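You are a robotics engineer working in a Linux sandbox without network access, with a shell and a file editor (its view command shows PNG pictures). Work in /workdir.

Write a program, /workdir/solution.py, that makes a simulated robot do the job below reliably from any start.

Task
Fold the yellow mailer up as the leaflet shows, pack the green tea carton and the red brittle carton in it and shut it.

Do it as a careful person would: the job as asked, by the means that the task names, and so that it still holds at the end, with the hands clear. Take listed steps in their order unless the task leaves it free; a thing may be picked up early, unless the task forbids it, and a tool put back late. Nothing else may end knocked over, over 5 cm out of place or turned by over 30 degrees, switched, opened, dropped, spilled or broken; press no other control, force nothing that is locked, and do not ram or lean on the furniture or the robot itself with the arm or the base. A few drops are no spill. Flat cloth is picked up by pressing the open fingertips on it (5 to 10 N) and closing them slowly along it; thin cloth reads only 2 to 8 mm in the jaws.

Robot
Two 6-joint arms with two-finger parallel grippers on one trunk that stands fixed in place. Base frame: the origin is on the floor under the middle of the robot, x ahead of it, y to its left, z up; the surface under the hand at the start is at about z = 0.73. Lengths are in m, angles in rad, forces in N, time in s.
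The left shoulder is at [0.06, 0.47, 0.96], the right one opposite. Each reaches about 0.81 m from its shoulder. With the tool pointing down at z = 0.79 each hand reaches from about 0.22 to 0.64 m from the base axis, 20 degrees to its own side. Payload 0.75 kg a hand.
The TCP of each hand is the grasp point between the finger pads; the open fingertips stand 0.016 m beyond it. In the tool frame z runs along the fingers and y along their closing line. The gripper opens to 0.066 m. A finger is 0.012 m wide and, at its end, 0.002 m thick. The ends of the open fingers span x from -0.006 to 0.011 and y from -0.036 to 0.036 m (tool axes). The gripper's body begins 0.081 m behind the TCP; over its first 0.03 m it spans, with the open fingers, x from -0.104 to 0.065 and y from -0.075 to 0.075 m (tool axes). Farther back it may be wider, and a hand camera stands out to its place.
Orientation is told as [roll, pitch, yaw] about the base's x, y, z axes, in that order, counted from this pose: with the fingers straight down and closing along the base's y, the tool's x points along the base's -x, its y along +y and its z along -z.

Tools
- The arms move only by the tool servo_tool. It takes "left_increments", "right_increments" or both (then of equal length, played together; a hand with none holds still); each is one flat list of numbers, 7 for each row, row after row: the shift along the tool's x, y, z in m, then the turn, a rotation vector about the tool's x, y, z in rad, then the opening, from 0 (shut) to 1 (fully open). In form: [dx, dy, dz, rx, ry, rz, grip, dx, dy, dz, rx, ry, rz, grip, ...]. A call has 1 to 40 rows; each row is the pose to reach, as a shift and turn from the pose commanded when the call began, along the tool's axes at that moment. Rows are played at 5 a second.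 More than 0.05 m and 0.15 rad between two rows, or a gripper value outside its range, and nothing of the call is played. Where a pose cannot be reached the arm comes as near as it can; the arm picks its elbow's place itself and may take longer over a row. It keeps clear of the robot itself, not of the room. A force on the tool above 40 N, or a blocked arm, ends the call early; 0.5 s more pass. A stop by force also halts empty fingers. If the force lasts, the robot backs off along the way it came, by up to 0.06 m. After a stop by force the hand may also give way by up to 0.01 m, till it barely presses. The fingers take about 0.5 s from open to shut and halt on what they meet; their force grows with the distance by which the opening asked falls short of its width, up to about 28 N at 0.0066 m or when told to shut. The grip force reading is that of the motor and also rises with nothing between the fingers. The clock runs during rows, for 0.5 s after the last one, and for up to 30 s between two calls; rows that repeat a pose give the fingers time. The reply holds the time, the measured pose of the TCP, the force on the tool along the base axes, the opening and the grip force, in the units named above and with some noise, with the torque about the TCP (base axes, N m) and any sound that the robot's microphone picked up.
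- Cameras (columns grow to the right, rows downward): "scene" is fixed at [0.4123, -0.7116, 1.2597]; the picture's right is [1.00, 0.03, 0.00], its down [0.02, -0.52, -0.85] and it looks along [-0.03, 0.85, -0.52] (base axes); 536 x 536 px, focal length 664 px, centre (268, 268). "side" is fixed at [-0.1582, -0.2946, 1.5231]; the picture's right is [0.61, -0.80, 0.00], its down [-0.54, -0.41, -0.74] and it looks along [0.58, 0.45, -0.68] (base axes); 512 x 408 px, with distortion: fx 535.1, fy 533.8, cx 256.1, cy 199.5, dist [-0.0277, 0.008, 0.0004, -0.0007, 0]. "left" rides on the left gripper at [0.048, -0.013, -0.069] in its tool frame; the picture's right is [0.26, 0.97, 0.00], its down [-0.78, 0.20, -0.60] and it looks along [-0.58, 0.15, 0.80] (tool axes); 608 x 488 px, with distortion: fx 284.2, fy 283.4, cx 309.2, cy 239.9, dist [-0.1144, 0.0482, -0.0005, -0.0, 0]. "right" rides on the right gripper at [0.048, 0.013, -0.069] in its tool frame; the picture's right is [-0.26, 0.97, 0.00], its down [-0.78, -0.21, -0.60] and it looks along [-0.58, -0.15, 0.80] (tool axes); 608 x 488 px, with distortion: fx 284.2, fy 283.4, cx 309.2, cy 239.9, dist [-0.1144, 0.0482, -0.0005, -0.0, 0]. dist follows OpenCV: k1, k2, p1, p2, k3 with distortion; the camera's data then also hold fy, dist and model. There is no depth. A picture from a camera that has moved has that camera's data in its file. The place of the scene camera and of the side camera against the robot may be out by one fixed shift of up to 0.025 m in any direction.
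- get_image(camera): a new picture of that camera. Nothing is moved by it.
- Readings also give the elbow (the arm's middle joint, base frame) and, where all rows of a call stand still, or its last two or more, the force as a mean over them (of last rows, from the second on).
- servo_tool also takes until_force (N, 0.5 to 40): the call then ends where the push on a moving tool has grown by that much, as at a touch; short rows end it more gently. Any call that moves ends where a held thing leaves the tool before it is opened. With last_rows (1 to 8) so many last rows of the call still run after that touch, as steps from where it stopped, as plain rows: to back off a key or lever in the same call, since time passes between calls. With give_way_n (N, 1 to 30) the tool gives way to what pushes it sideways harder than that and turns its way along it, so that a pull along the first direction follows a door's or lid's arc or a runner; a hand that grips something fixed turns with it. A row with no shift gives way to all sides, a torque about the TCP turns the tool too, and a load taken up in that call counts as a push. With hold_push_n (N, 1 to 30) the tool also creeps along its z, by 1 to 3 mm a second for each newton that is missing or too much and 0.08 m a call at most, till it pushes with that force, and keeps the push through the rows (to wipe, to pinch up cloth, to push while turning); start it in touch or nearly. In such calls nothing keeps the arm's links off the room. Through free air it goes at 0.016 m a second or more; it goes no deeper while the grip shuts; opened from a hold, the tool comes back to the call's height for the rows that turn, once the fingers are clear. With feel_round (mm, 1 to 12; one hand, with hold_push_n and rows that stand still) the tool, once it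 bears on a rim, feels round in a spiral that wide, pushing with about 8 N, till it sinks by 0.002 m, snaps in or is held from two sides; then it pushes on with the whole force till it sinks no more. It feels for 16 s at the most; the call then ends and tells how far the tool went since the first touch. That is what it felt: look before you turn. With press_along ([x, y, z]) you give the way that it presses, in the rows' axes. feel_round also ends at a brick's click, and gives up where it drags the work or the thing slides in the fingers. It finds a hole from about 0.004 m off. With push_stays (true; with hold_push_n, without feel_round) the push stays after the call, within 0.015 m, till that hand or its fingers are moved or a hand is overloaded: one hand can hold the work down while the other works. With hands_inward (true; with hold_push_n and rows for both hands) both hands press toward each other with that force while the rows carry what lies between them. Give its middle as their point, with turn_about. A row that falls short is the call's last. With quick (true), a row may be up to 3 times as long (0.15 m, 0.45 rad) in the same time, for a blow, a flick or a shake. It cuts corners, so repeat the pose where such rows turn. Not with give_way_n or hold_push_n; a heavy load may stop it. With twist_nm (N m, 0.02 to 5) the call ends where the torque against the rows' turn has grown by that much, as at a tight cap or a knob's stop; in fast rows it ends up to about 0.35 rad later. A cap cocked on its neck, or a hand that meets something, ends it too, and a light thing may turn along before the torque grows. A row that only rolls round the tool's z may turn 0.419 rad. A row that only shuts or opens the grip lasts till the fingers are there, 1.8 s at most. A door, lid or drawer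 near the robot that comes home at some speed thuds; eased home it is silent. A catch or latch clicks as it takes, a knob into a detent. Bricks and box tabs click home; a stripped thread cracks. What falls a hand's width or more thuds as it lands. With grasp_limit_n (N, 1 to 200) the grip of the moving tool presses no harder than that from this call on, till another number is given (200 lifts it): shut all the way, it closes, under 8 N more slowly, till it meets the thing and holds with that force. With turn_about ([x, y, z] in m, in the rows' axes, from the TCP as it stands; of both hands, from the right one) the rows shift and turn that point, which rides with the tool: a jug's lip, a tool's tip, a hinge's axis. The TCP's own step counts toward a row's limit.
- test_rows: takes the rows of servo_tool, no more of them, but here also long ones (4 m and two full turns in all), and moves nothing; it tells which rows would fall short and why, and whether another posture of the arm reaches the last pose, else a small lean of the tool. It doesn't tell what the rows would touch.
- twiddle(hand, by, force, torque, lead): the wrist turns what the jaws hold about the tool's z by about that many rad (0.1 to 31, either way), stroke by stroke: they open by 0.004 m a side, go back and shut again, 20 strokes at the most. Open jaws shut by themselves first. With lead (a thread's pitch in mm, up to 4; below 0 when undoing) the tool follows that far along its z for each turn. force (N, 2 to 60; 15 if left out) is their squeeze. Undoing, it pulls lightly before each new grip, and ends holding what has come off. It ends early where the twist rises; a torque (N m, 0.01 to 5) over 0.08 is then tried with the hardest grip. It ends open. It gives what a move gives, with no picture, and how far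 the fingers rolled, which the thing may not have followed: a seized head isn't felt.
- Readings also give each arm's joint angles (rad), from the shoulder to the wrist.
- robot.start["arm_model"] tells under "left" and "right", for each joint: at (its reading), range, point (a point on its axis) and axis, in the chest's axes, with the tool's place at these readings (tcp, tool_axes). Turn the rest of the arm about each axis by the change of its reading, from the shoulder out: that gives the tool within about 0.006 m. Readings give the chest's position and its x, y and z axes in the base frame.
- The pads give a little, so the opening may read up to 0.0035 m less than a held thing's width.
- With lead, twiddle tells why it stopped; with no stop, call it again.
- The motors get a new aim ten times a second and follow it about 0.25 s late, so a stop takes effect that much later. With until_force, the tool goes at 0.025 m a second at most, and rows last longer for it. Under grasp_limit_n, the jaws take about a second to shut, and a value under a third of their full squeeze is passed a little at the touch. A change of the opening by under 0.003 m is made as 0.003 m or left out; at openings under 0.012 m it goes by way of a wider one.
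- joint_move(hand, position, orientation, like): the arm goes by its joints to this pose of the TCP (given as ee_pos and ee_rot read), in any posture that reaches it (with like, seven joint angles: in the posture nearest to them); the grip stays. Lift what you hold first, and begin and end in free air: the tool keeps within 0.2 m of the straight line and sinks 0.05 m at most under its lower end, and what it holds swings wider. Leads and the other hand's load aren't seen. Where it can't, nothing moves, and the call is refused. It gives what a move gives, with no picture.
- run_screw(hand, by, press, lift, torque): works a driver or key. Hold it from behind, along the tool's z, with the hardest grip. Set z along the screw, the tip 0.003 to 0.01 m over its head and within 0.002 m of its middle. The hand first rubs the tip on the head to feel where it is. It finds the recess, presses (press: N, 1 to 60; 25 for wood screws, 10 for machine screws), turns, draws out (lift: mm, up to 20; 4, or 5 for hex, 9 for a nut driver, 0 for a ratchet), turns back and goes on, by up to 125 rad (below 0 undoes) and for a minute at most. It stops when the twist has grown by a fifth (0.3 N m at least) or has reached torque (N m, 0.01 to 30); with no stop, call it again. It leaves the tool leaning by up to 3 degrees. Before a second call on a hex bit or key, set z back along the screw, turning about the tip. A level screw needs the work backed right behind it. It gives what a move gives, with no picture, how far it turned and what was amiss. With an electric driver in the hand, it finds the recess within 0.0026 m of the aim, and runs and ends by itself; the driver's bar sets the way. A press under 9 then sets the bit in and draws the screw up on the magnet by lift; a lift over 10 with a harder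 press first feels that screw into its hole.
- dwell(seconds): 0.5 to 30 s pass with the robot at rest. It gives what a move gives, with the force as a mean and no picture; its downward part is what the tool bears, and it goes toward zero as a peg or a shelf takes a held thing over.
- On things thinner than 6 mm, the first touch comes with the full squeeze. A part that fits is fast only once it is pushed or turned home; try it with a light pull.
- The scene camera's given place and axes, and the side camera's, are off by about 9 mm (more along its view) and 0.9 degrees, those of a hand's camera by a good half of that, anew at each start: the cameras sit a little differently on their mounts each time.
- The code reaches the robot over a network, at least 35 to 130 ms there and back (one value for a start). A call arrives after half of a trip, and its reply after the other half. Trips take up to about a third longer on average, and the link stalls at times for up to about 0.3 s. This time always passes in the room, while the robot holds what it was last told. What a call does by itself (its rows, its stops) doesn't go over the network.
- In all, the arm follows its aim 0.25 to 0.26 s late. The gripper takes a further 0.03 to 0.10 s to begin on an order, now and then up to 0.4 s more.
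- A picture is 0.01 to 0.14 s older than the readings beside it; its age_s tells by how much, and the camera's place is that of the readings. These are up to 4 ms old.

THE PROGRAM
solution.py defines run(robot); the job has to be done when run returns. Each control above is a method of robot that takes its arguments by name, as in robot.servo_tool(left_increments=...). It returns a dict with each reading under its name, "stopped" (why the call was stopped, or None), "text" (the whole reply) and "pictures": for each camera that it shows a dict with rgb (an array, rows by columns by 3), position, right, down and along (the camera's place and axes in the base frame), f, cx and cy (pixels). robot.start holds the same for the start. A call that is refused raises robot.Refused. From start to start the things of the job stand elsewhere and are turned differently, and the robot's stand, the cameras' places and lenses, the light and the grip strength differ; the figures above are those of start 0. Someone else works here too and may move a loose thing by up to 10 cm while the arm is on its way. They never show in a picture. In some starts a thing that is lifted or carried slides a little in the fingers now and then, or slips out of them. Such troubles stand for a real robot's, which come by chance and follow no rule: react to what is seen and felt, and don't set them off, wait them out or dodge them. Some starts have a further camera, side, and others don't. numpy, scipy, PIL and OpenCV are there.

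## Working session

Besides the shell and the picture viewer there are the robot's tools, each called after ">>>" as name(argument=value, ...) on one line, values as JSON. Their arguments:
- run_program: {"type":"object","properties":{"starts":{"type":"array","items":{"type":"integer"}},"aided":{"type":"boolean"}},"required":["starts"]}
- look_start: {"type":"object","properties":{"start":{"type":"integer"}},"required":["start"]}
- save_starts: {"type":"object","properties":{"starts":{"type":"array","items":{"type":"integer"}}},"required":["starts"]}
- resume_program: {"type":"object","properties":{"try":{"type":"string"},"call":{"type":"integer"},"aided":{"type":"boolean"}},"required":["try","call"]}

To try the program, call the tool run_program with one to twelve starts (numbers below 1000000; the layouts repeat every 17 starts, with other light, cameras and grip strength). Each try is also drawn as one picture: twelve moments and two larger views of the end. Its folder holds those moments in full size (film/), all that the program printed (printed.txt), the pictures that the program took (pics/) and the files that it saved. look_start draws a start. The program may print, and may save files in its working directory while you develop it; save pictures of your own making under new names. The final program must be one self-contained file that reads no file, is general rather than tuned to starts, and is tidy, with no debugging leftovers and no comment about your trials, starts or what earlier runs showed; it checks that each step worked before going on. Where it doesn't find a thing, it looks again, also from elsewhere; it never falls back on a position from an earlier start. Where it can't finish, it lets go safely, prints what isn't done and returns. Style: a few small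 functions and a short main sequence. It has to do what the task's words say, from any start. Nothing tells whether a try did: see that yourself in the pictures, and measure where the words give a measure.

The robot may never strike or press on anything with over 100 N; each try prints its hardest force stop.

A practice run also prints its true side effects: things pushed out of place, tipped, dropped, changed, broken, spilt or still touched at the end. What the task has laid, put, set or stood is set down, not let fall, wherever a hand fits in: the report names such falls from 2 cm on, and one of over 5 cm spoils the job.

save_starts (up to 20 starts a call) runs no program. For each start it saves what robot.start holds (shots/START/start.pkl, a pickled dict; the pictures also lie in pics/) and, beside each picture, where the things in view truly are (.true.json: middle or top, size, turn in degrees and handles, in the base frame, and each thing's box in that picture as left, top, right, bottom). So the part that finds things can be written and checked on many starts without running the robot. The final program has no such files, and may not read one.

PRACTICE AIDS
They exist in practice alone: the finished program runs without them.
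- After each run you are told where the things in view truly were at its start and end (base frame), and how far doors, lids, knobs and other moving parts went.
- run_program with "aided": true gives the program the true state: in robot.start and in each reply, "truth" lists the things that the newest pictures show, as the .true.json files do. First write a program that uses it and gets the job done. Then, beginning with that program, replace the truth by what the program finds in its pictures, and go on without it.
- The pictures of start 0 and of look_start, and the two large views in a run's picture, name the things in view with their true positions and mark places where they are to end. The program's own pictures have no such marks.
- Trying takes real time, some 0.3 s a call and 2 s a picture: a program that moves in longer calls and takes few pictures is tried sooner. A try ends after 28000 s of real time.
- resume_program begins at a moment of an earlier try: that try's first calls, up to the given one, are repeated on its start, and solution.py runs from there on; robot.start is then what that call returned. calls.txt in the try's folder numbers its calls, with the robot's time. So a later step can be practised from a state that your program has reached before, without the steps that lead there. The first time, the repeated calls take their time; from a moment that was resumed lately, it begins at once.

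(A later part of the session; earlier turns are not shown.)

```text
truly, parts that move: yellow mailer right back ear turns from 90 (shut) to 0 (open) degrees: 0 at the start, -9.2 to 156.6 on the way, 89.5 at the end; yellow mailer right outer wall turns from 90 (shut) to 0 (open) degrees: -0 at the start, -0 to 90.4 on the way, 89.6 at the end; yellow mailer right wall top turns from 90 (shut) to 0 (open) degrees: 0 at the start, -0.5 to 94 on the way, 94 at the end; yellow mailer back wall turns from 90 (shut) to 0 (open) degrees: -0 at the start, -0 to 140.6 on the way, 91.2 at the end; yellow mailer right lid wing turns from 90 (shut) to 0 (open) degrees: 0 at the start, -18.7 to 89.6 on the way, 89 at the end; yellow mailer right inner wall turns from 90 (shut) to 0 (open) degrees: 0 at the start, 0 to 107.1 on the way, 85.4 at the end; yellow mailer right front ear turns from 90 (shut) to 0 (open) degrees: -0 at the start, -27.9 to 147.1 on the way, 89.5 at the end; yellow mailer lid turns from 90 (shut) to 0 (open) degrees: -0 at the start, -5.8 to 90.9 on the way, 90.9 at the end

start 85: the program ran to its end; ended at 674 s after 351 calls; force stops 0; side effects: none; picture: runs/057_start85/film.png
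truly, at the start (base frame, m): yellow mailer middle [0.307, 0.149, 0.731], turned -114.0 degrees; green tea carton middle [0.305, 0.492, 0.739], turned 93.0 degrees; yellow mailer inside top [0.31, 0.147, 0.733], turned -114.0 degrees; red brittle carton middle [0.423, -0.198, 0.738], turned 137.0 degrees; yellow mailer right outer wall middle [0.256, 0.034, 0.731], turned to -0.0 degrees (shut 90.0, open 0.0); yellow mailer right wall top middle [0.242, 0.001, 0.731], turned to 0.0 degrees (shut 90.0, open 0.0); yellow mailer right back ear middle [0.341, 0.008, 0.731], turned to 0.0 degrees (shut 90.0, open 0.0); yellow mailer right inner wall middle [0.227, -0.032, 0.731], turned to 0.0 degrees (shut 90.0, open 0.0); yellow mailer right front ear middle [0.18, 0.079, 0.731], turned to -0.0 degrees (shut 90.0, open 0.0); yellow mailer back wall middle [0.388, 0.113, 0.731], turned to -0.0 degrees (shut 90.0, open 0.0); yellow mailer right lid wing middle [0.426, -0.019, 0.731], turned to 0.0 degrees (shut 90.0, open 0.0); yellow mailer front wall middle [0.226, 0.185, 0.731], turned to 0.0 degrees (shut 90.0, open 0.0); yellow mailer lid middle [0.468, 0.078, 0.731], turned to -0.0 degrees (shut 90.0, open 0.0); yellow mailer left inner wall middle [0.386, 0.329, 0.731], turned to 0.0 degrees (shut 90.0, open 0.0); yellow mailer left wall top middle [0.372, 0.297, 0.731], turned to 0.0 degrees (shut 90.0, open 0.0); yellow mailer left outer wall middle [0.358, 0.264, 0.731], turned to -0.0 degrees (shut 90.0, open 0.0)
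truly, at the end (base frame, m): yellow mailer middle [0.358, 0.032, 0.732], turned -90.0 degrees; yellow mailer right wall top middle [0.359, -0.058, 0.796], turned to 93.2 degrees (shut 90.0, open 0.0); yellow mailer left wall top middle [0.358, 0.122, 0.796], turned to 94.9 degrees (shut 90.0, open 0.0); yellow mailer right outer wall middle [0.359, -0.062, 0.764], turned to 89.6 degrees (shut 90.0, open 0.0); yellow mailer right lid wing middle [0.36, -0.051, 0.77], turned to 89.0 degrees (shut 90.0, open 0.0); yellow mailer left outer wall middle [0.358, 0.125, 0.764], turned to 89.6 degrees (shut 90.0, open 0.0); yellow mailer right inner wall middle [0.359, -0.055, 0.764], turned to 86.2 degrees (shut 90.0, open 0.0); yellow mailer left lid wing middle [0.359, 0.114, 0.771], turned to 89.0 degrees (shut 90.0, open 0.0); yellow mailer left inner wall middle [0.358, 0.118, 0.764], turned to 84.5 degrees (shut 90.0, open 0.0); banded mug middle [0.389, -0.324, 0.77], turned -174.0 degrees; banded cup middle [0.282, -0.324, 0.762], turned -174.0 degrees; yellow mailer lid middle [0.359, 0.032, 0.795], turned to 90.9 degrees (shut 90.0, open 0.0); yellow mailer tuck flap middle [0.304, 0.032, 0.763], turned to 88.7 degrees (shut 90.0, open 0.0); yellow mailer front wall middle [0.301, 0.032, 0.764], turned to 89.2 degrees (shut 90.0, open 0.0); yellow mailer back wall middle [0.414, 0.032, 0.764], turned to 91.2 degrees (shut 90.0, open 0.0); cup tray middle [0.34, -0.37, 0.738], turned -90.0 degrees
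truly, parts that move: yellow mailer right outer wall turns from 90 (shut) to 0 (open) degrees: -0 at the start, -0 to 90.4 on the way, 89.6 at the end; yellow mailer right wall top turns from 90 (shut) to 0 (open) degrees: 0 at the start, -0.5 to 93.2 on the way, 93.2 at the end; yellow mailer right back ear turns from 90 (shut) to 0 (open) degrees: 0 at the start, -1.8 to 155.6 on the way, 89.5 at the end; yellow mailer right inner wall turns from 90 (shut) to 0 (open) degrees: 0 at the start, 0 to 110 on the way, 86.2 at the end; yellow mailer right front ear turns from 90 (shut) to 0 (open) degrees: -0 at the start, -31.2 to 148.6 on the way, 89.5 at the end; yellow mailer back wall turns from 90 (shut) to 0 (open) degrees: -0 at the start, -0 to 135.8 on the way, 91.2 at the end; yellow mailer right lid wing turns from 90 (shut) to 0 (open) degrees: 0 at the start, -19.9 to 89 on the way, 89 at the end; yellow mailer front wall turns from 90 (shut) to 0 (open) degrees: 0 at the start, 0 to 147.9 on the way, 89.2 at the end

start 89: the program ran to its end; ended at 733 s after 383 calls; force stops 0; side effects: none; picture: runs/057_start89/film.png
truly, at the start (base frame, m): yellow mailer middle [0.328, 0.17, 0.731], turned -83.0 degrees; green tea carton middle [0.412, 0.495, 0.739], turned 140.0 degrees; yellow mailer inside top [0.332, 0.171, 0.733], turned -83.0 degrees; red brittle carton middle [0.463, -0.147, 0.738], turned -22.0 degrees; yellow mailer left wall top middle [0.309, 0.331, 0.731], turned to 0.0 degrees (shut 90.0, open 0.0); yellow mailer left inner wall middle [0.305, 0.366, 0.731], turned to 0.0 degrees (shut 90.0, open 0.0); yellow mailer left outer wall middle [0.314, 0.296, 0.731], turned to -0.0 degrees (shut 90.0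, open 0.0); yellow mailer right wall top middle [0.346, 0.01, 0.731], turned to 0.0 degrees (shut 90.0, open 0.0); yellow mailer right inner wall middle [0.35, -0.025, 0.731], turned to 0.0 degrees (shut 90.0, open 0.0); yellow mailer right front ear middle [0.254, 0.046, 0.731], turned to -0.0 degrees (shut 90.0, open 0.0); yellow mailer left back ear middle [0.402, 0.295, 0.731], turned to 0.0 degrees (shut 90.0, open 0.0); yellow mailer right outer wall middle [0.342, 0.045, 0.731], turned to -0.0 degrees (shut 90.0, open 0.0); yellow mailer left front ear middle [0.228, 0.275, 0.731], turned to -0.0 degrees (shut 90.0, open 0.0); yellow mailer right back ear middle [0.428, 0.066, 0.731], turned to 0.0 degrees (shut 90.0, open 0.0); yellow mailer left lid wing middle [0.491, 0.296, 0.731], turned to -0.0 degrees (shut 90.0, open 0.0); yellow mailer back wall middle [0.417, 0.181, 0.731], turned to -0.0 degrees (shut 90.0, open 0.0)
truly, at the end (base frame, m): yellow mailer right wall top middle [0.365, -0.064, 0.796], turned to 93.1 degrees (shut 90.0, open 0.0); yellow mailer left wall top middle [0.363, 0.117, 0.796], turned to 94.5 degrees (shut 90.0, open 0.0); yellow mailer right outer wall middle [0.365, -0.067, 0.764], turned to 89.6 degrees (shut 90.0, open 0.0); yellow mailer left outer wall middle [0.363, 0.12, 0.764], turned to 89.6 degrees (shut 90.0, open 0.0); yellow mailer right lid wing middle [0.366, -0.056, 0.77], turned to 89.0 degrees (shut 90.0, open 0.0); yellow mailer left lid wing middle [0.365, 0.109, 0.77], turned to 89.0 degrees (shut 90.0, open 0.0); yellow mailer right inner wall middle [0.365, -0.06, 0.764], turned to 86.3 degrees (shut 90.0, open 0.0); yellow mailer left inner wall middle [0.364, 0.113, 0.764], turned to 84.9 degrees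 (shut 90.0, open 0.0); banded mug middle [0.389, -0.325, 0.77], turned -174.0 degrees; banded cup middle [0.282, -0.324, 0.762], turned -174.0 degrees; yellow mailer lid middle [0.365, 0.027, 0.794], turned to 91.1 degrees (shut 90.0, open 0.0); yellow mailer tuck flap middle [0.31, 0.026, 0.763], turned to 88.5 degrees (shut 90.0, open 0.0); yellow mailer front wall middle [0.307, 0.026, 0.764], turned to 89.2 degrees (shut 90.0, open 0.0); yellow mailer back wall middle [0.42, 0.027, 0.764], turned to 91.2 degrees (shut 90.0, open 0.0); brass spoon middle [0.49, -0.32, 0.744], turned -90.0 degrees; cup tray middle [0.34, -0.37, 0.738], turned -90.0 degrees
truly, parts that move: yellow mailer left wall top turns from 90 (shut) to 0 (open) degrees: 0 at the start, 0 to 96 on the way, 94.5 at the end; yellow mailer left inner wall turns from 90 (shut) to 0 (open) degrees: 0 at the start, 0 to 109.7 on the way, 84.9 at the end; yellow mailer left outer wall turns from 90 (shut) to 0 (open) degrees: -0 at the start, -0.4 to 90.4 on the way, 89.6 at the end; yellow mailer right wall top turns from 90 (shut) to 0 (open) degrees: 0 at the start, -0.5 to 93.1 on the way, 93.1 at the end; yellow mailer right inner wall turns from 90 (shut) to 0 (open) degrees: 0 at the start, 0 to 108.5 on the way, 86.3 at the end; yellow mailer right front ear turns from 90 (shut) to 0 (open) degrees: -0 at the start, -33 to 149.9 on the way, 89.5 at the end; yellow mailer left back ear turns from 90 (shut) to 0 (open) degrees: 0 at the start, -9.9 to 160.5 on the way, 89.5 at the end; yellow mailer right outer wall turns from 90 (shut) to 0 (open) degrees: -0 at the start, -0 to 90.4 on the way, 89.6 at the end

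start 91: the program ran to its end; ended at 721 s after 377 calls; force stops 1, the hardest at 44 N; side effects: none; picture: runs/057_start91/film.png
truly, at the start (base frame, m): yellow mailer middle [0.368, 0.155, 0.731], turned -58.0 degrees; green tea carton middle [0.313, 0.524, 0.739], turned 59.0 degrees; yellow mailer inside top [0.371, 0.157, 0.733], turned -58.0 degrees; red brittle carton middle [0.352, -0.15, 0.738], turned 157.0 degrees; yellow mailer right front ear middle [0.355, 0.011, 0.731], turned to -0.0 degrees (shut 90.0, open 0.0); yellow mailer front wall middle [0.293, 0.108, 0.731], turned to 0.0 degrees (shut 90.0, open 0.0); yellow mailer right outer wall middle [0.435, 0.048, 0.731], turned to -0.0 degrees (shut 90.0, open 0.0); yellow mailer right wall top middle [0.454, 0.018, 0.731], turned to 0.0 degrees (shut 90.0, open 0.0); yellow mailer left front ear middle [0.232, 0.206, 0.731], turned to -0.0 degrees (shut 90.0, open 0.0); yellow mailer right inner wall middle [0.473, -0.012, 0.731], turned to 0.0 degrees (shut 90.0, open 0.0); yellow mailer right back ear middle [0.503, 0.104, 0.731], turned to 0.0 degrees (shut 90.0, open 0.0); yellow mailer left outer wall middle [0.301, 0.262, 0.731], turned to -0.0 degrees (shut 90.0, open 0.0); yellow mailer back wall middle [0.443, 0.203, 0.731], turned to -0.0 degrees (shut 90.0, open 0.0); yellow mailer left wall top middle [0.282, 0.292, 0.731], turned to 0.0 degrees (shut 90.0, open 0.0); yellow mailer left inner wall middle [0.263, 0.322, 0.731], turned to 0.0 degrees (shut 90.0, open 0.0); banded cup middle [0.332, -0.274, 0.762], turned -174.0 degrees
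truly, at the end (base frame, m): yellow mailer middle [0.367, 0.022, 0.731], turned -90.0 degrees; yellow mailer right wall top middle [0.367, -0.069, 0.796], turned to 93.9 degrees (shut 90.0, open 0.0); yellow mailer left wall top middle [0.366, 0.112, 0.796], turned to 94.2 degrees (shut 90.0, open 0.0); banded cup middle [0.313, -0.254, 0.762], turned -164.0 degrees; yellow mailer right outer wall middle [0.367, -0.072, 0.764], turned to 89.6 degrees (shut 90.0, open 0.0); yellow mailer right lid wing middle [0.367, -0.061, 0.772], turned to 89.0 degrees (shut 90.0, open 0.0); yellow mailer left outer wall middle [0.366, 0.115, 0.764], turned to 89.6 degrees (shut 90.0, open 0.0); yellow mailer left lid wing middle [0.366, 0.104, 0.772], turned to 89.0 degrees (shut 90.0, open 0.0); banded mug middle [0.437, -0.272, 0.77], turned -174.0 degrees; yellow mailer right inner wall middle [0.367, -0.065, 0.764], turned to 85.5 degrees (shut 90.0, open 0.0); yellow mailer left inner wall middle [0.366, 0.108, 0.764], turned to 85.2 degrees (shut 90.0, open 0.0); cup tray middle [0.387, -0.316, 0.738], turned -90.0 degrees; yellow mailer lid middle [0.367, 0.022, 0.796], turned to 89.2 degrees (shut 90.0, open 0.0); banded cup middle [0.33, -0.364, 0.762], turned 177.0 degrees; banded mug middle [0.437, -0.364, 0.77], turned 177.0 degrees; yellow mailer tuck flap middle [0.312, 0.021, 0.767], turned to 90.4 degrees (shut 90.0, open 0.0)
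truly, parts that move: yellow mailer right front ear turns from 90 (shut) to 0 (open) degrees: -0 at the start, -27.9 to 148.6 on the way, 89.5 at the end; yellow mailer front wall turns from 90 (shut) to 0 (open) degrees: 0 at the start, 0 to 147.2 on the way, 89.2 at the end; yellow mailer right outer wall turns from 90 (shut) to 0 (open) degrees: -0 at the start, -0 to 90.4 on the way, 89.6 at the end; yellow mailer right wall top turns from 90 (shut) to 0 (open) degrees: 0 at the start, -0.5 to 95 on the way, 93.9 at the end; yellow mailer left front ear turns from 90 (shut) to 0 (open) degrees: -0 at the start, -27.9 to 153 on the way, 89.5 at the end; yellow mailer right inner wall turns from 90 (shut) to 0 (open) degrees: 0 at the start, 0 to 109.9 on the way, 85.5 at the end; yellow mailer right back ear turns from 90 (shut) to 0 (open) degrees: 0 at the start, -6.7 to 154.6 on the way, 89.5 at the end; yellow mailer left outer wall turns from 90 (shut) to 0 (open) degrees: -0 at the start, -0.4 to 90.4 on the way, 89.6 at the end

start 93: the program ran to its end; ended at 741 s after 418 calls; force stops 0; side effects: none; picture: runs/057_start93/film.png
truly, at the start (base frame, m): yellow mailer middle [0.325, 0.131, 0.731], turned -118.0 degrees; green tea carton middle [0.439, 0.43, 0.739], turned 14.0 degrees; yellow mailer inside top [0.329, 0.129, 0.733], turned -118.0 degrees; red brittle carton middle [0.325, -0.198, 0.738], turned 170.0 degrees; yellow mailer right outer wall middle [0.267, 0.019, 0.731], turned to -0.0 degrees (shut 90.0, open 0.0); yellow mailer right wall top middle [0.25, -0.012, 0.731], turned to 0.0 degrees (shut 90.0, open 0.0); yellow mailer right back ear middle [0.35, -0.012, 0.731], turned to 0.0 degrees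 (shut 90.0, open 0.0); yellow mailer right inner wall middle [0.234, -0.044, 0.731], turned to 0.0 degrees (shut 90.0, open 0.0); yellow mailer right front ear middle [0.194, 0.07, 0.731], turned to -0.0 degrees (shut 90.0, open 0.0); yellow mailer back wall middle [0.404, 0.09, 0.731], turned to -0.0 degrees (shut 90.0, open 0.0); yellow mailer right lid wing middle [0.433, -0.045, 0.731], turned to 0.0 degrees (shut 90.0, open 0.0); yellow mailer front wall middle [0.247, 0.172, 0.731], turned to 0.0 degrees (shut 90.0, open 0.0); yellow mailer left inner wall middle [0.417, 0.306, 0.731], turned to 0.0 degrees (shut 90.0, open 0.0); yellow mailer left wall top middle [0.4, 0.274, 0.731], turned to 0.0 degrees (shut 90.0, open 0.0); yellow mailer left front ear middle [0.301, 0.273, 0.731], turned to -0.0 degrees (shut 90.0, open 0.0); yellow mailer left outer wall middle [0.384, 0.243, 0.731], turned to -0.0 degrees (shut 90.0, open 0.0)
truly, at the end (base frame, m): yellow mailer middle [0.362, 0.026, 0.731], turned -88.0 degrees; yellow mailer right wall top middle [0.365, -0.064, 0.796], turned to 92.7 degrees (shut 90.0, open 0.0); yellow mailer left wall top middle [0.359, 0.116, 0.796], turned to 94.7 degrees (shut 90.0, open 0.0); yellow mailer right outer wall middle [0.365, -0.068, 0.764], turned to 89.6 degrees (shut 90.0, open 0.0); yellow mailer right lid wing middle [0.366, -0.057, 0.771], turned to 89.0 degrees (shut 90.0, open 0.0); yellow mailer left outer wall middle [0.359, 0.119, 0.764], turned to 89.6 degrees (shut 90.0, open 0.0); yellow mailer left lid wing middle [0.36, 0.108, 0.771], turned to 89.0 degrees (shut 90.0, open 0.0); yellow mailer right inner wall middle [0.365, -0.061, 0.764], turned to 86.7 degrees (shut 90.0, open 0.0); yellow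 mailer left inner wall middle [0.359, 0.112, 0.764], turned to 84.6 degrees (shut 90.0, open 0.0); banded mug middle [0.389, -0.324, 0.77], turned -174.0 degrees; banded cup middle [0.282, -0.324, 0.762], turned -174.0 degrees; yellow mailer lid middle [0.362, 0.026, 0.795], turned to 90.6 degrees (shut 90.0, open 0.0); yellow mailer tuck flap middle [0.308, 0.024, 0.764], turned to 89.0 degrees (shut 90.0, open 0.0); yellow mailer front wall middle [0.305, 0.024, 0.764], turned to 89.2 degrees (shut 90.0, open 0.0); yellow mailer back wall middle [0.418, 0.028, 0.764], turned to 91.2 degrees (shut 90.0, open 0.0); brass spoon middle [0.49, -0.32, 0.744], turned -90.0 degrees
truly, parts that move: yellow mailer right outer wall turns from 90 (shut) to 0 (open) degrees: -0 at the start, -0 to 90.4 on the way, 89.6 at the end; yellow mailer right wall top turns from 90 (shut) to 0 (open) degrees: 0 at the start, -0.5 to 92.7 on the way, 92.7 at the end; yellow mailer right back ear turns from 90 (shut) to 0 (open) degrees: 0 at the start, -9 to 156 on the way, 89.5 at the end; yellow mailer right inner wall turns from 90 (shut) to 0 (open) degrees: 0 at the start, 0 to 109.7 on the way, 86.7 at the end; yellow mailer right front ear turns from 90 (shut) to 0 (open) degrees: -0 at the start, -32.2 to 148.4 on the way, 89.5 at the end; yellow mailer back wall turns from 90 (shut) to 0 (open) degrees: -0 at the start, -0 to 140.5 on the way, 91.2 at the end; yellow mailer right lid wing turns from 90 (shut) to 0 (open) degrees: 0 at the start, -20.3 to 91.7 on the way, 89 at the end; yellow mailer front wall turns from 90 (shut) to 0 (open) degrees: 0 at the start, 0 to 148.2 on the way, 89.2 at the end

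start 94: the program ran to its end; ended at 673 s after 351 calls; force stops 0; side effects: none; picture: runs/057_start94/film.png
truly, at the start (base frame, m): yellow mailer middle [0.336, 0.109, 0.731], turned -79.0 degrees; green tea carton middle [0.443, 0.508, 0.739], turned 117.0 degrees; yellow mailer inside top [0.34, 0.11, 0.733], turned -79.0 degrees; red brittle carton middle [0.402, -0.185, 0.738], turned 43.0 degrees; yellow mailer left inner wall middle [0.299, 0.303, 0.731], turned to 0.0 degrees (shut 90.0, open 0.0); yellow mailer left wall top middle [0.306, 0.268, 0.731], turned to 0.0 degrees (shut 90.0, open 0.0); yellow mailer left back ear middle [0.401, 0.239, 0.731], turned to 0.0 degrees (shut 90.0, open 0.0); yellow mailer left outer wall middle [0.312, 0.233, 0.731], turned to -0.0 degrees (shut 90.0, open 0.0); yellow mailer left lid wing middle [0.49, 0.247, 0.731], turned to -0.0 degrees (shut 90.0, open 0.0); yellow mailer right front ear middle [0.272, -0.02, 0.731], turned to -0.0 degrees (shut 90.0, open 0.0); yellow mailer right outer wall middle [0.361, -0.014, 0.731], turned to -0.0 degrees (shut 90.0, open 0.0); yellow mailer right wall top middle [0.367, -0.05, 0.731], turned to 0.0 degrees (shut 90.0, open 0.0); yellow mailer front wall middle [0.249, 0.092, 0.731], turned to 0.0 degrees (shut 90.0, open 0.0); yellow mailer right inner wall middle [0.374, -0.084, 0.731], turned to 0.0 degrees (shut 90.0, open 0.0); yellow mailer right back ear middle [0.444, 0.013, 0.731], turned to 0.0 degrees (shut 90.0, open 0.0); yellow mailer left front ear middle [0.229, 0.206, 0.731], turned to -0.0 degrees (shut 90.0, open 0.0)
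truly, at the end (base frame, m): yellow mailer right wall top middle [0.354, -0.06, 0.796], turned to 92.9 degrees (shut 90.0, open 0.0); yellow mailer left wall top middle [0.357, 0.121, 0.796], turned to 93.8 degrees (shut 90.0, open 0.0); yellow mailer right outer wall middle [0.354, -0.063, 0.764], turned to 89.6 degrees (shut 90.0, open 0.0); yellow mailer right lid wing middle [0.355, -0.052, 0.771], turned to 89.0 degrees (shut 90.0, open 0.0); yellow mailer left outer wall middle [0.357, 0.124, 0.764], turned to 89.6 degrees (shut 90.0, open 0.0); yellow mailer left lid wing middle [0.358, 0.113, 0.771], turned to 89.0 degrees (shut 90.0, open 0.0); yellow mailer right inner wall middle [0.354, -0.056, 0.764], turned to 86.4 degrees (shut 90.0, open 0.0); yellow mailer left inner wall middle [0.357, 0.117, 0.764], turned to 85.5 degrees (shut 90.0, open 0.0); banded mug middle [0.389, -0.325, 0.77], turned -174.0 degrees; banded cup middle [0.282, -0.324, 0.762], turned -174.0 degrees; yellow mailer lid middle [0.356, 0.031, 0.795], turned to 90.4 degrees (shut 90.0, open 0.0); yellow mailer tuck flap middle [0.301, 0.032, 0.764], turned to 89.2 degrees (shut 90.0, open 0.0); yellow mailer front wall middle [0.298, 0.032, 0.764], turned to 89.2 degrees (shut 90.0, open 0.0); yellow mailer back wall middle [0.411, 0.03, 0.764], turned to 91.2 degrees (shut 90.0, open 0.0); cup tray middle [0.34, -0.37, 0.738], turned -90.0 degrees; brass spoon middle [0.49, -0.32, 0.744], turned -90.0 degrees
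truly, parts that move: yellow mailer left inner wall turns from 90 (shut) to 0 (open) degrees: 0 at the start, 0 to 109.9 on the way, 85.5 at the end; yellow mailer left wall top turns from 90 (shut) to 0 (open) degrees: 0 at the start, 0 to 96 on the way, 93.8 at the end; yellow mailer left back ear turns from 90 (shut) to 0 (open) degrees: 0 at the start, -10.6 to 159.3 on the way, 89.5 at the end; yellow mailer left outer wall turns from 90 (shut) to 0 (open) degrees: -0 at the start, -0.4 to 90.4 on the way, 89.6 at the end; yellow mailer left lid wing turns from 90 (shut) to 0 (open) degrees: -0 at the start, -23.8 to 93.3 on the way, 89 at the end; yellow mailer right front ear turns from 90 (shut) to 0 (open) degrees: -0 at the start, -44.3 to 150.4 on the way, 89.5 at the end; yellow mailer right outer wall turns from 90 (shut) to 0 (open) degrees: -0 at the start, -0 to 90.4 on the way, 89.6 at the end; yellow mailer right wall top turns from 90 (shut) to 0 (open) degrees: 0 at the start, -0.5 to 93 on the way, 92.9 at the end

start 95: the program ran to its end; ended at 683 s after 348 calls; force stops 0; side effects: none; picture: runs/057_start95/film.png
truly, at the start (base frame, m): yellow mailer middle [0.296, 0.143, 0.731], turned -65.0 degrees; green tea carton middle [0.415, 0.476, 0.739], turned -19.0 degrees; yellow mailer inside top [0.299, 0.145, 0.733], turned -65.0 degrees; red brittle carton middle [0.532, -0.112, 0.738], turned 18.0 degrees; banded mug middle [0.389, -0.416, 0.77], turned 177.0 degrees; green tea mat middle [0.377, -0.715, 0.732], turned -90.0 degrees; small mesh pot middle [0.515, -0.435, 0.774], turned 180.0 degrees; banded cup middle [0.282, -0.417, 0.762], turned 177.0 degrees; yellow mailer left lid wing middle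 [0.412, 0.313, 0.731], turned to -0.0 degrees (shut 90.0, open 0.0); yellow mailer left back ear middle [0.328, 0.284, 0.731], turned to 0.0 degrees (shut 90.0, open 0.0); cup tray middle [0.34, -0.37, 0.738], turned -90.0 degrees; tea setting leaflet middle [0.673, -0.695, 0.863], turned -90.0 degrees; banded mug middle [0.389, -0.325, 0.77], turned -174.0 degrees; yellow mailer left inner wall middle [0.214, 0.323, 0.731], turned to 0.0 degrees (shut 90.0, open 0.0); yellow mailer left wall top middle [0.229, 0.291, 0.731], turned to 0.0 degrees (shut 90.0, open 0.0); brass spoon middle [0.49, -0.32, 0.744], turned -90.0 degrees
truly, at the end (base frame, m): yellow mailer middle [0.361, 0.026, 0.732], turned -88.0 degrees; yellow mailer left wall top middle [0.359, 0.116, 0.796], turned to 94.8 degrees (shut 90.0, open 0.0); yellow mailer right wall top middle [0.364, -0.064, 0.796], turned to 93.3 degrees (shut 90.0, open 0.0); yellow mailer left outer wall middle [0.359, 0.12, 0.764], turned to 89.6 degrees (shut 90.0, open 0.0); yellow mailer right outer wall middle [0.364, -0.067, 0.764], turned to 89.6 degrees (shut 90.0, open 0.0); yellow mailer left lid wing middle [0.36, 0.108, 0.77], turned to 89.0 degrees (shut 90.0, open 0.0); yellow mailer right lid wing middle [0.365, -0.056, 0.77], turned to 89.1 degrees (shut 90.0, open 0.0); yellow mailer left inner wall middle [0.359, 0.112, 0.764], turned to 84.6 degrees (shut 90.0, open 0.0); yellow mailer right inner wall middle [0.364, -0.06, 0.764], turned to 86.0 degrees (shut 90.0, open 0.0); banded mug middle [0.389, -0.325, 0.77], turned -174.0 degrees; banded cup middle [0.282, -0.324, 0.762], turned -174.0 degrees; yellow mailer lid middle [0.362, 0.026, 0.794], turned to 91.2 degrees (shut 90.0, open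 0.0); yellow mailer tuck flap middle [0.307, 0.024, 0.763], turned to 88.4 degrees (shut 90.0, open 0.0); yellow mailer front wall middle [0.304, 0.024, 0.764], turned to 89.2 degrees (shut 90.0, open 0.0); yellow mailer back wall middle [0.417, 0.028, 0.764], turned to 91.2 degrees (shut 90.0, open 0.0); brass spoon middle [0.49, -0.32, 0.744], turned -90.0 degrees
truly, parts that move: yellow mailer left lid wing turns from 90 (shut) to 0 (open) degrees: -0 at the start, -23.6 to 94.4 on the way, 89 at the end; yellow mailer left back ear turns from 90 (shut) to 0 (open) degrees: 0 at the start, -9.9 to 161.2 on the way, 89.5 at the end; yellow mailer left inner wall turns from 90 (shut) to 0 (open) degrees: 0 at the start, 0 to 108.6 on the way, 84.6 at the end; yellow mailer left wall top turns from 90 (shut) to 0 (open) degrees: 0 at the start, 0 to 95.9 on the way, 94.8 at the end; yellow mailer right wall top turns from 90 (shut) to 0 (open) degrees: 0 at the start, -0.5 to 93.4 on the way, 93.3 at the end; yellow mailer right outer wall turns from 90 (shut) to 0 (open) degrees: -0 at the start, -0 to 90.4 on the way, 89.6 at the end; yellow mailer right inner wall turns from 90 (shut) to 0 (open) degrees: 0 at the start, 0 to 109.3 on the way, 86 at the end; yellow mailer left outer wall turns from 90 (shut) to 0 (open) degrees: -0 at the start, -0 to 90.4 on the way, 89.6 at the end

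start 96: the program ran to its end; ended at 681 s after 335 calls; force stops 0; side effects: none; picture: runs/057_start96/film.png
truly, at the start (base frame, m): yellow mailer middle [0.36, 0.16, 0.731], turned -87.0 degrees; green tea carton middle [0.399, 0.466, 0.739], turned -153.0 degrees; yellow mailer inside top [0.364, 0.16, 0.733], turned -87.0 degrees; red brittle carton middle [0.463, -0.096, 0.738], turned 91.0 degrees; yellow mailer right front ear middle [0.278, 0.041, 0.731], turned to -0.0 degrees (shut 90.0, open 0.0); yellow mailer right wall top middle [0.368, -0.002, 0.731], turned to 0.0 degrees (shut 90.0, open 0.0); yellow mailer right inner wall middle [0.37, -0.037, 0.731], turned to 0.0 degrees (shut 90.0, open 0.0); yellow mailer right outer wall middle [0.366, 0.034, 0.731], turned to -0.0 degrees (shut 90.0, open 0.0); yellow mailer left inner wall middle [0.35, 0.357, 0.731], turned to 0.0 degrees (shut 90.0, open 0.0); yellow mailer left wall top middle [0.352, 0.322, 0.731], turned to 0.0 degrees (shut 90.0, open 0.0); yellow mailer front wall middle [0.271, 0.155, 0.731], turned to 0.0 degrees (shut 90.0, open 0.0); yellow mailer right back ear middle [0.453, 0.049, 0.731], turned to 0.0 degrees (shut 90.0, open 0.0); yellow mailer left outer wall middle [0.354, 0.286, 0.731], turned to -0.0 degrees (shut 90.0, open 0.0); yellow mailer left front ear middle [0.267, 0.27, 0.731], turned to -0.0 degrees (shut 90.0, open 0.0); yellow mailer left back ear middle [0.442, 0.279, 0.731], turned to 0.0 degrees (shut 90.0, open 0.0); yellow mailer back wall middle [0.449, 0.164, 0.731], turned to -0.0 degrees (shut 90.0, open 0.0)
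truly, at the end (base frame, m): yellow mailer middle [0.361, 0.032, 0.731], turned -88.0 degrees; yellow mailer right wall top middle [0.365, -0.058, 0.796], turned to 92.9 degrees (shut 90.0, open 0.0); yellow mailer left wall top middle [0.358, 0.122, 0.796], turned to 93.8 degrees (shut 90.0, open 0.0); yellow mailer right outer wall middle [0.365, -0.062, 0.764], turned to 89.6 degrees (shut 90.0, open 0.0); yellow mailer left outer wall middle [0.358, 0.125, 0.764], turned to 89.6 degrees (shut 90.0, open 0.0); yellow mailer right lid wing middle [0.365, -0.05, 0.77], turned to 89.1 degrees (shut 90.0, open 0.0); yellow mailer left lid wing middle [0.359, 0.114, 0.77], turned to 89.0 degrees (shut 90.0, open 0.0); yellow mailer right inner wall middle [0.365, -0.055, 0.764], turned to 86.5 degrees (shut 90.0, open 0.0); yellow mailer left inner wall middle [0.358, 0.118, 0.764], turned to 85.5 degrees (shut 90.0, open 0.0); banded mug middle [0.389, -0.325, 0.77], turned -174.0 degrees; yellow mailer lid middle [0.361, 0.032, 0.794], turned to 91.2 degrees (shut 90.0, open 0.0); banded cup middle [0.282, -0.324, 0.762], turned -174.0 degrees; yellow mailer tuck flap middle [0.307, 0.03, 0.763], turned to 88.4 degrees (shut 90.0, open 0.0); yellow mailer front wall middle [0.304, 0.03, 0.764], turned to 89.2 degrees (shut 90.0, open 0.0); yellow mailer back wall middle [0.417, 0.034, 0.764], turned to 91.2 degrees (shut 90.0, open 0.0); brass spoon middle [0.49, -0.32, 0.744], turned -90.0 degrees
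truly, parts that move: yellow mailer right front ear turns from 90 (shut) to 0 (open) degrees: -0 at the start, -48.3 to 151.1 on the way, 89.5 at the end; yellow mailer right wall top turns from 90 (shut) to 0 (open) degrees: 0 at the start, -0.5 to 92.9 on the way, 92.9 at the end; yellow mailer right inner wall turns from 90 (shut) to 0 (open) degrees: 0 at the start, 0 to 110.3 on the way, 86.5 at the end; yellow mailer right outer wall turns from 90 (shut) to 0 (open) degrees: -0 at the start, -0 to 90.4 on the way, 89.6 at the end; yellow mailer left inner wall turns from 90 (shut) to 0 (open) degrees: 0 at the start, 0 to 110.8 on the way, 85.5 at the end; yellow mailer left wall top turns from 90 (shut) to 0 (open) degrees: 0 at the start, 0 to 96 on the way, 93.8 at the end; yellow mailer front wall turns from 90 (shut) to 0 (open) degrees: 0 at the start, 0 to 152.2 on the way, 89.2 at the end; yellow mailer right back ear turns from 90 (shut) to 0 (open) degrees: 0 at the start, -9.1 to 157.3 on the way, 89.5 at the end

start 98: the program ran to its end; ended at 666 s after 340 calls; force stops 0; side effects: none; picture: runs/057_start98/film.png
truly, at the start (base frame, m): yellow mailer middle [0.381, 0.134, 0.731], turned -80.0 degrees; green tea carton middle [0.434, 0.422, 0.739], turned 180.0 degrees; yellow mailer inside top [0.385, 0.135, 0.733], turned -80.0 degrees; red brittle carton middle [0.319, -0.181, 0.738], turned -143.0 degrees; yellow mailer right front ear middle [0.315, 0.006, 0.731], turned to -0.0 degrees (shut 90.0, open 0.0); yellow mailer right wall top middle [0.41, -0.025, 0.731], turned to 0.0 degrees (shut 90.0, open 0.0); yellow mailer right outer wall middle [0.403, 0.01, 0.731], turned to -0.0 degrees (shut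 90.0, open 0.0); yellow mailer right inner wall middle [0.416, -0.06, 0.731], turned to 0.0 degrees (shut 90.0, open 0.0); yellow mailer left wall top middle [0.353, 0.294, 0.731], turned to 0.0 degrees (shut 90.0, open 0.0); yellow mailer left outer wall middle [0.359, 0.259, 0.731], turned to -0.0 degrees (shut 90.0, open 0.0); yellow mailer left inner wall middle [0.346, 0.329, 0.731], turned to 0.0 degrees (shut 90.0, open 0.0); yellow mailer left back ear middle [0.447, 0.263, 0.731], turned to 0.0 degrees (shut 90.0, open 0.0); yellow mailer right back ear middle [0.488, 0.037, 0.731], turned to 0.0 degrees (shut 90.0, open 0.0); yellow mailer front wall middle [0.294, 0.119, 0.731], turned to 0.0 degrees (shut 90.0, open 0.0); yellow mailer left front ear middle [0.275, 0.232, 0.731], turned to -0.0 degrees (shut 90.0, open 0.0); yellow mailer left lid wing middle [0.536, 0.27, 0.731], turned to -0.0 degrees (shut 90.0, open 0.0)
truly, at the end (base frame, m): yellow mailer middle [0.375, 0.027, 0.731], turned -89.0 degrees; yellow mailer right wall top middle [0.377, -0.063, 0.796], turned to 92.7 degrees (shut 90.0, open 0.0); yellow mailer left wall top middle [0.374, 0.117, 0.796], turned to 94.7 degrees (shut 90.0, open 0.0); yellow mailer left outer wall middle [0.374, 0.12, 0.764], turned to 89.6 degrees (shut 90.0, open 0.0); yellow mailer right outer wall middle [0.377, -0.067, 0.764], turned to 89.6 degrees (shut 90.0, open 0.0); yellow mailer right lid wing middle [0.378, -0.056, 0.77], turned to 89.1 degrees (shut 90.0, open 0.0); yellow mailer left lid wing middle [0.375, 0.109, 0.77], turned to 89.1 degrees (shut 90.0, open 0.0); yellow mailer right inner wall middle [0.377, -0.06, 0.764], turned to 86.7 degrees (shut 90.0, open 0.0); yellow mailer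 left inner wall middle [0.374, 0.113, 0.764], turned to 84.7 degrees (shut 90.0, open 0.0); banded mug middle [0.389, -0.325, 0.77], turned -174.0 degrees; yellow mailer lid middle [0.376, 0.027, 0.794], turned to 91.3 degrees (shut 90.0, open 0.0); banded cup middle [0.282, -0.324, 0.762], turned -174.0 degrees; yellow mailer tuck flap middle [0.321, 0.026, 0.763], turned to 88.3 degrees (shut 90.0, open 0.0); yellow mailer front wall middle [0.318, 0.026, 0.764], turned to 89.3 degrees (shut 90.0, open 0.0); yellow mailer back wall middle [0.431, 0.028, 0.764], turned to 91.1 degrees (shut 90.0, open 0.0); brass spoon middle [0.49, -0.32, 0.744], turned -90.0 degrees
truly, parts that move: yellow mailer right front ear turns from 90 (shut) to 0 (open) degrees: -0 at the start, -55.9 to 148.8 on the way, 89.5 at the end; yellow mailer right wall top turns from 90 (shut) to 0 (open) degrees: 0 at the start, -0.5 to 92.7 on the way, 92.7 at the end; yellow mailer right outer wall turns from 90 (shut) to 0 (open) degrees: -0 at the start, -0 to 90.4 on the way, 89.6 at the end; yellow mailer right inner wall turns from 90 (shut) to 0 (open) degrees: 0 at the start, 0 to 110.1 on the way, 86.7 at the end; yellow mailer left wall top turns from 90 (shut) to 0 (open) degrees: 0 at the start, 0 to 96 on the way, 94.7 at the end; yellow mailer left outer wall turns from 90 (shut) to 0 (open) degrees: -0 at the start, -0 to 90.5 on the way, 89.6 at the end; yellow mailer left inner wall turns from 90 (shut) to 0 (open) degrees: 0 at the start, 0 to 108.1 on the way, 84.7 at the end; yellow mailer left back ear turns from 90 (shut) to 0 (open) degrees: 0 at the start, -9.8 to 159.6 on the way, 89.5 at the end

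start 99: the program ran to its end; ended at 657 s after 302 calls; force stops 0; side effects: none; picture: runs/057_start99/film.png
truly, at the start (base frame, m): yellow mailer middle [0.247, 0.186, 0.731], turned -84.0 degrees; green tea carton middle [0.479, 0.446, 0.739], turned 92.0 degrees; yellow mailer inside top [0.251, 0.187, 0.733], turned -84.0 degrees; red brittle carton middle [0.436, -0.112, 0.738], turned 25.0 degrees; yellow mailer right back ear middle [0.346, 0.08, 0.731], turned to 0.0 degrees (shut 90.0, open 0.0); yellow mailer right inner wall middle [0.267, -0.01, 0.731], turned to 0.0 degrees (shut 90.0, open 0.0); yellow mailer right wall top middle [0.263, 0.025, 0.731], turned to 0.0 degrees (shut 90.0, open 0.0); yellow mailer right outer wall middle [0.26, 0.061, 0.731], turned to -0.0 degrees (shut 90.0, open 0.0); yellow mailer right lid wing middle [0.434, 0.098, 0.731], turned to 0.0 degrees (shut 90.0, open 0.0); yellow mailer right front ear middle [0.171, 0.063, 0.731], turned to -0.0 degrees (shut 90.0, open 0.0); yellow mailer back wall middle [0.336, 0.195, 0.731], turned to -0.0 degrees (shut 90.0, open 0.0); yellow mailer lid middle [0.423, 0.204, 0.731], turned to -0.0 degrees (shut 90.0, open 0.0); yellow mailer left inner wall middle [0.228, 0.382, 0.731], turned to 0.0 degrees (shut 90.0, open 0.0); yellow mailer left wall top middle [0.232, 0.347, 0.731], turned to 0.0 degrees (shut 90.0, open 0.0); banded mug middle [0.339, -0.274, 0.77], turned -174.0 degrees; yellow mailer left back ear middle [0.323, 0.309, 0.731], turned to 0.0 degrees (shut 90.0, open 0.0)
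truly, at the end (base frame, m): yellow mailer middle [0.366, 0.025, 0.731], turned -90.0 degrees; green tea carton middle [0.361, 0.019, 0.742], turned -91.0 degrees; red brittle carton middle [0.352, 0.031, 0.76], turned 88.0 degrees; yellow mailer right wall top middle [0.365, -0.065, 0.796], turned to 93.0 degrees (shut 90.0, open 0.0); yellow mailer left wall top middle [0.366, 0.115, 0.796], turned to 94.6 degrees (shut 90.0, open 0.0); banded mug middle [0.339, -0.274, 0.77], turned -174.0 degrees; yellow mailer right outer wall middle [0.365, -0.069, 0.764], turned to 89.6 degrees (shut 90.0, open 0.0); yellow mailer right lid wing middle [0.366, -0.058, 0.771], turned to 89.0 degrees (shut 90.0, open 0.0); yellow mailer left outer wall middle [0.366, 0.118, 0.764], turned to 89.6 degrees (shut 90.0, open 0.0); yellow mailer right inner wall middle [0.365, -0.062, 0.764], turned to 86.4 degrees (shut 90.0, open 0.0); yellow mailer left lid wing middle [0.367, 0.107, 0.771], turned to 89.0 degrees (shut 90.0, open 0.0); yellow mailer left inner wall middle [0.366, 0.111, 0.764], turned to 84.8 degrees (shut 90.0, open 0.0); yellow mailer right back ear middle [0.396, -0.065, 0.762], turned to 89.5 degrees (shut 90.0, open 0.0); yellow mailer left back ear middle [0.397, 0.115, 0.762], turned to 89.5 degrees (shut 90.0, open 0.0); banded cup middle [0.232, -0.274, 0.762], turned -174.0 degrees; brass spoon middle [0.44, -0.27, 0.744], turned -90.0 degrees
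truly, parts that move: yellow mailer right back ear turns from 90 (shut) to 0 (open) degrees: 0 at the start, -11.1 to 154.8 on the way, 89.5 at the end; yellow mailer right inner wall turns from 90 (shut) to 0 (open) degrees: 0 at the start, 0 to 110.3 on the way, 86.4 at the end; yellow mailer right wall top turns from 90 (shut) to 0 (open) degrees: 0 at the start, -0.5 to 93 on the way, 93 at the end; yellow mailer right outer wall turns from 90 (shut) to 0 (open) degrees: -0 at the start, -0 to 90.4 on the way, 89.6 at the end; yellow mailer right lid wing turns from 90 (shut) to 0 (open) degrees: 0 at the start, -19.8 to 89 on the way, 89 at the end; yellow mailer right front ear turns from 90 (shut) to 0 (open) degrees: -0 at the start, -33.8 to 150.1 on the way, 89.5 at the end; yellow mailer back wall turns from 90 (shut) to 0 (open) degrees: -0 at the start, -0 to 141.5 on the way, 91.2 at the end; yellow mailer lid turns from 90 (shut) to 0 (open) degrees: -0 at the start, -6.6 to 90.8 on the way, 90.8 at the end
```

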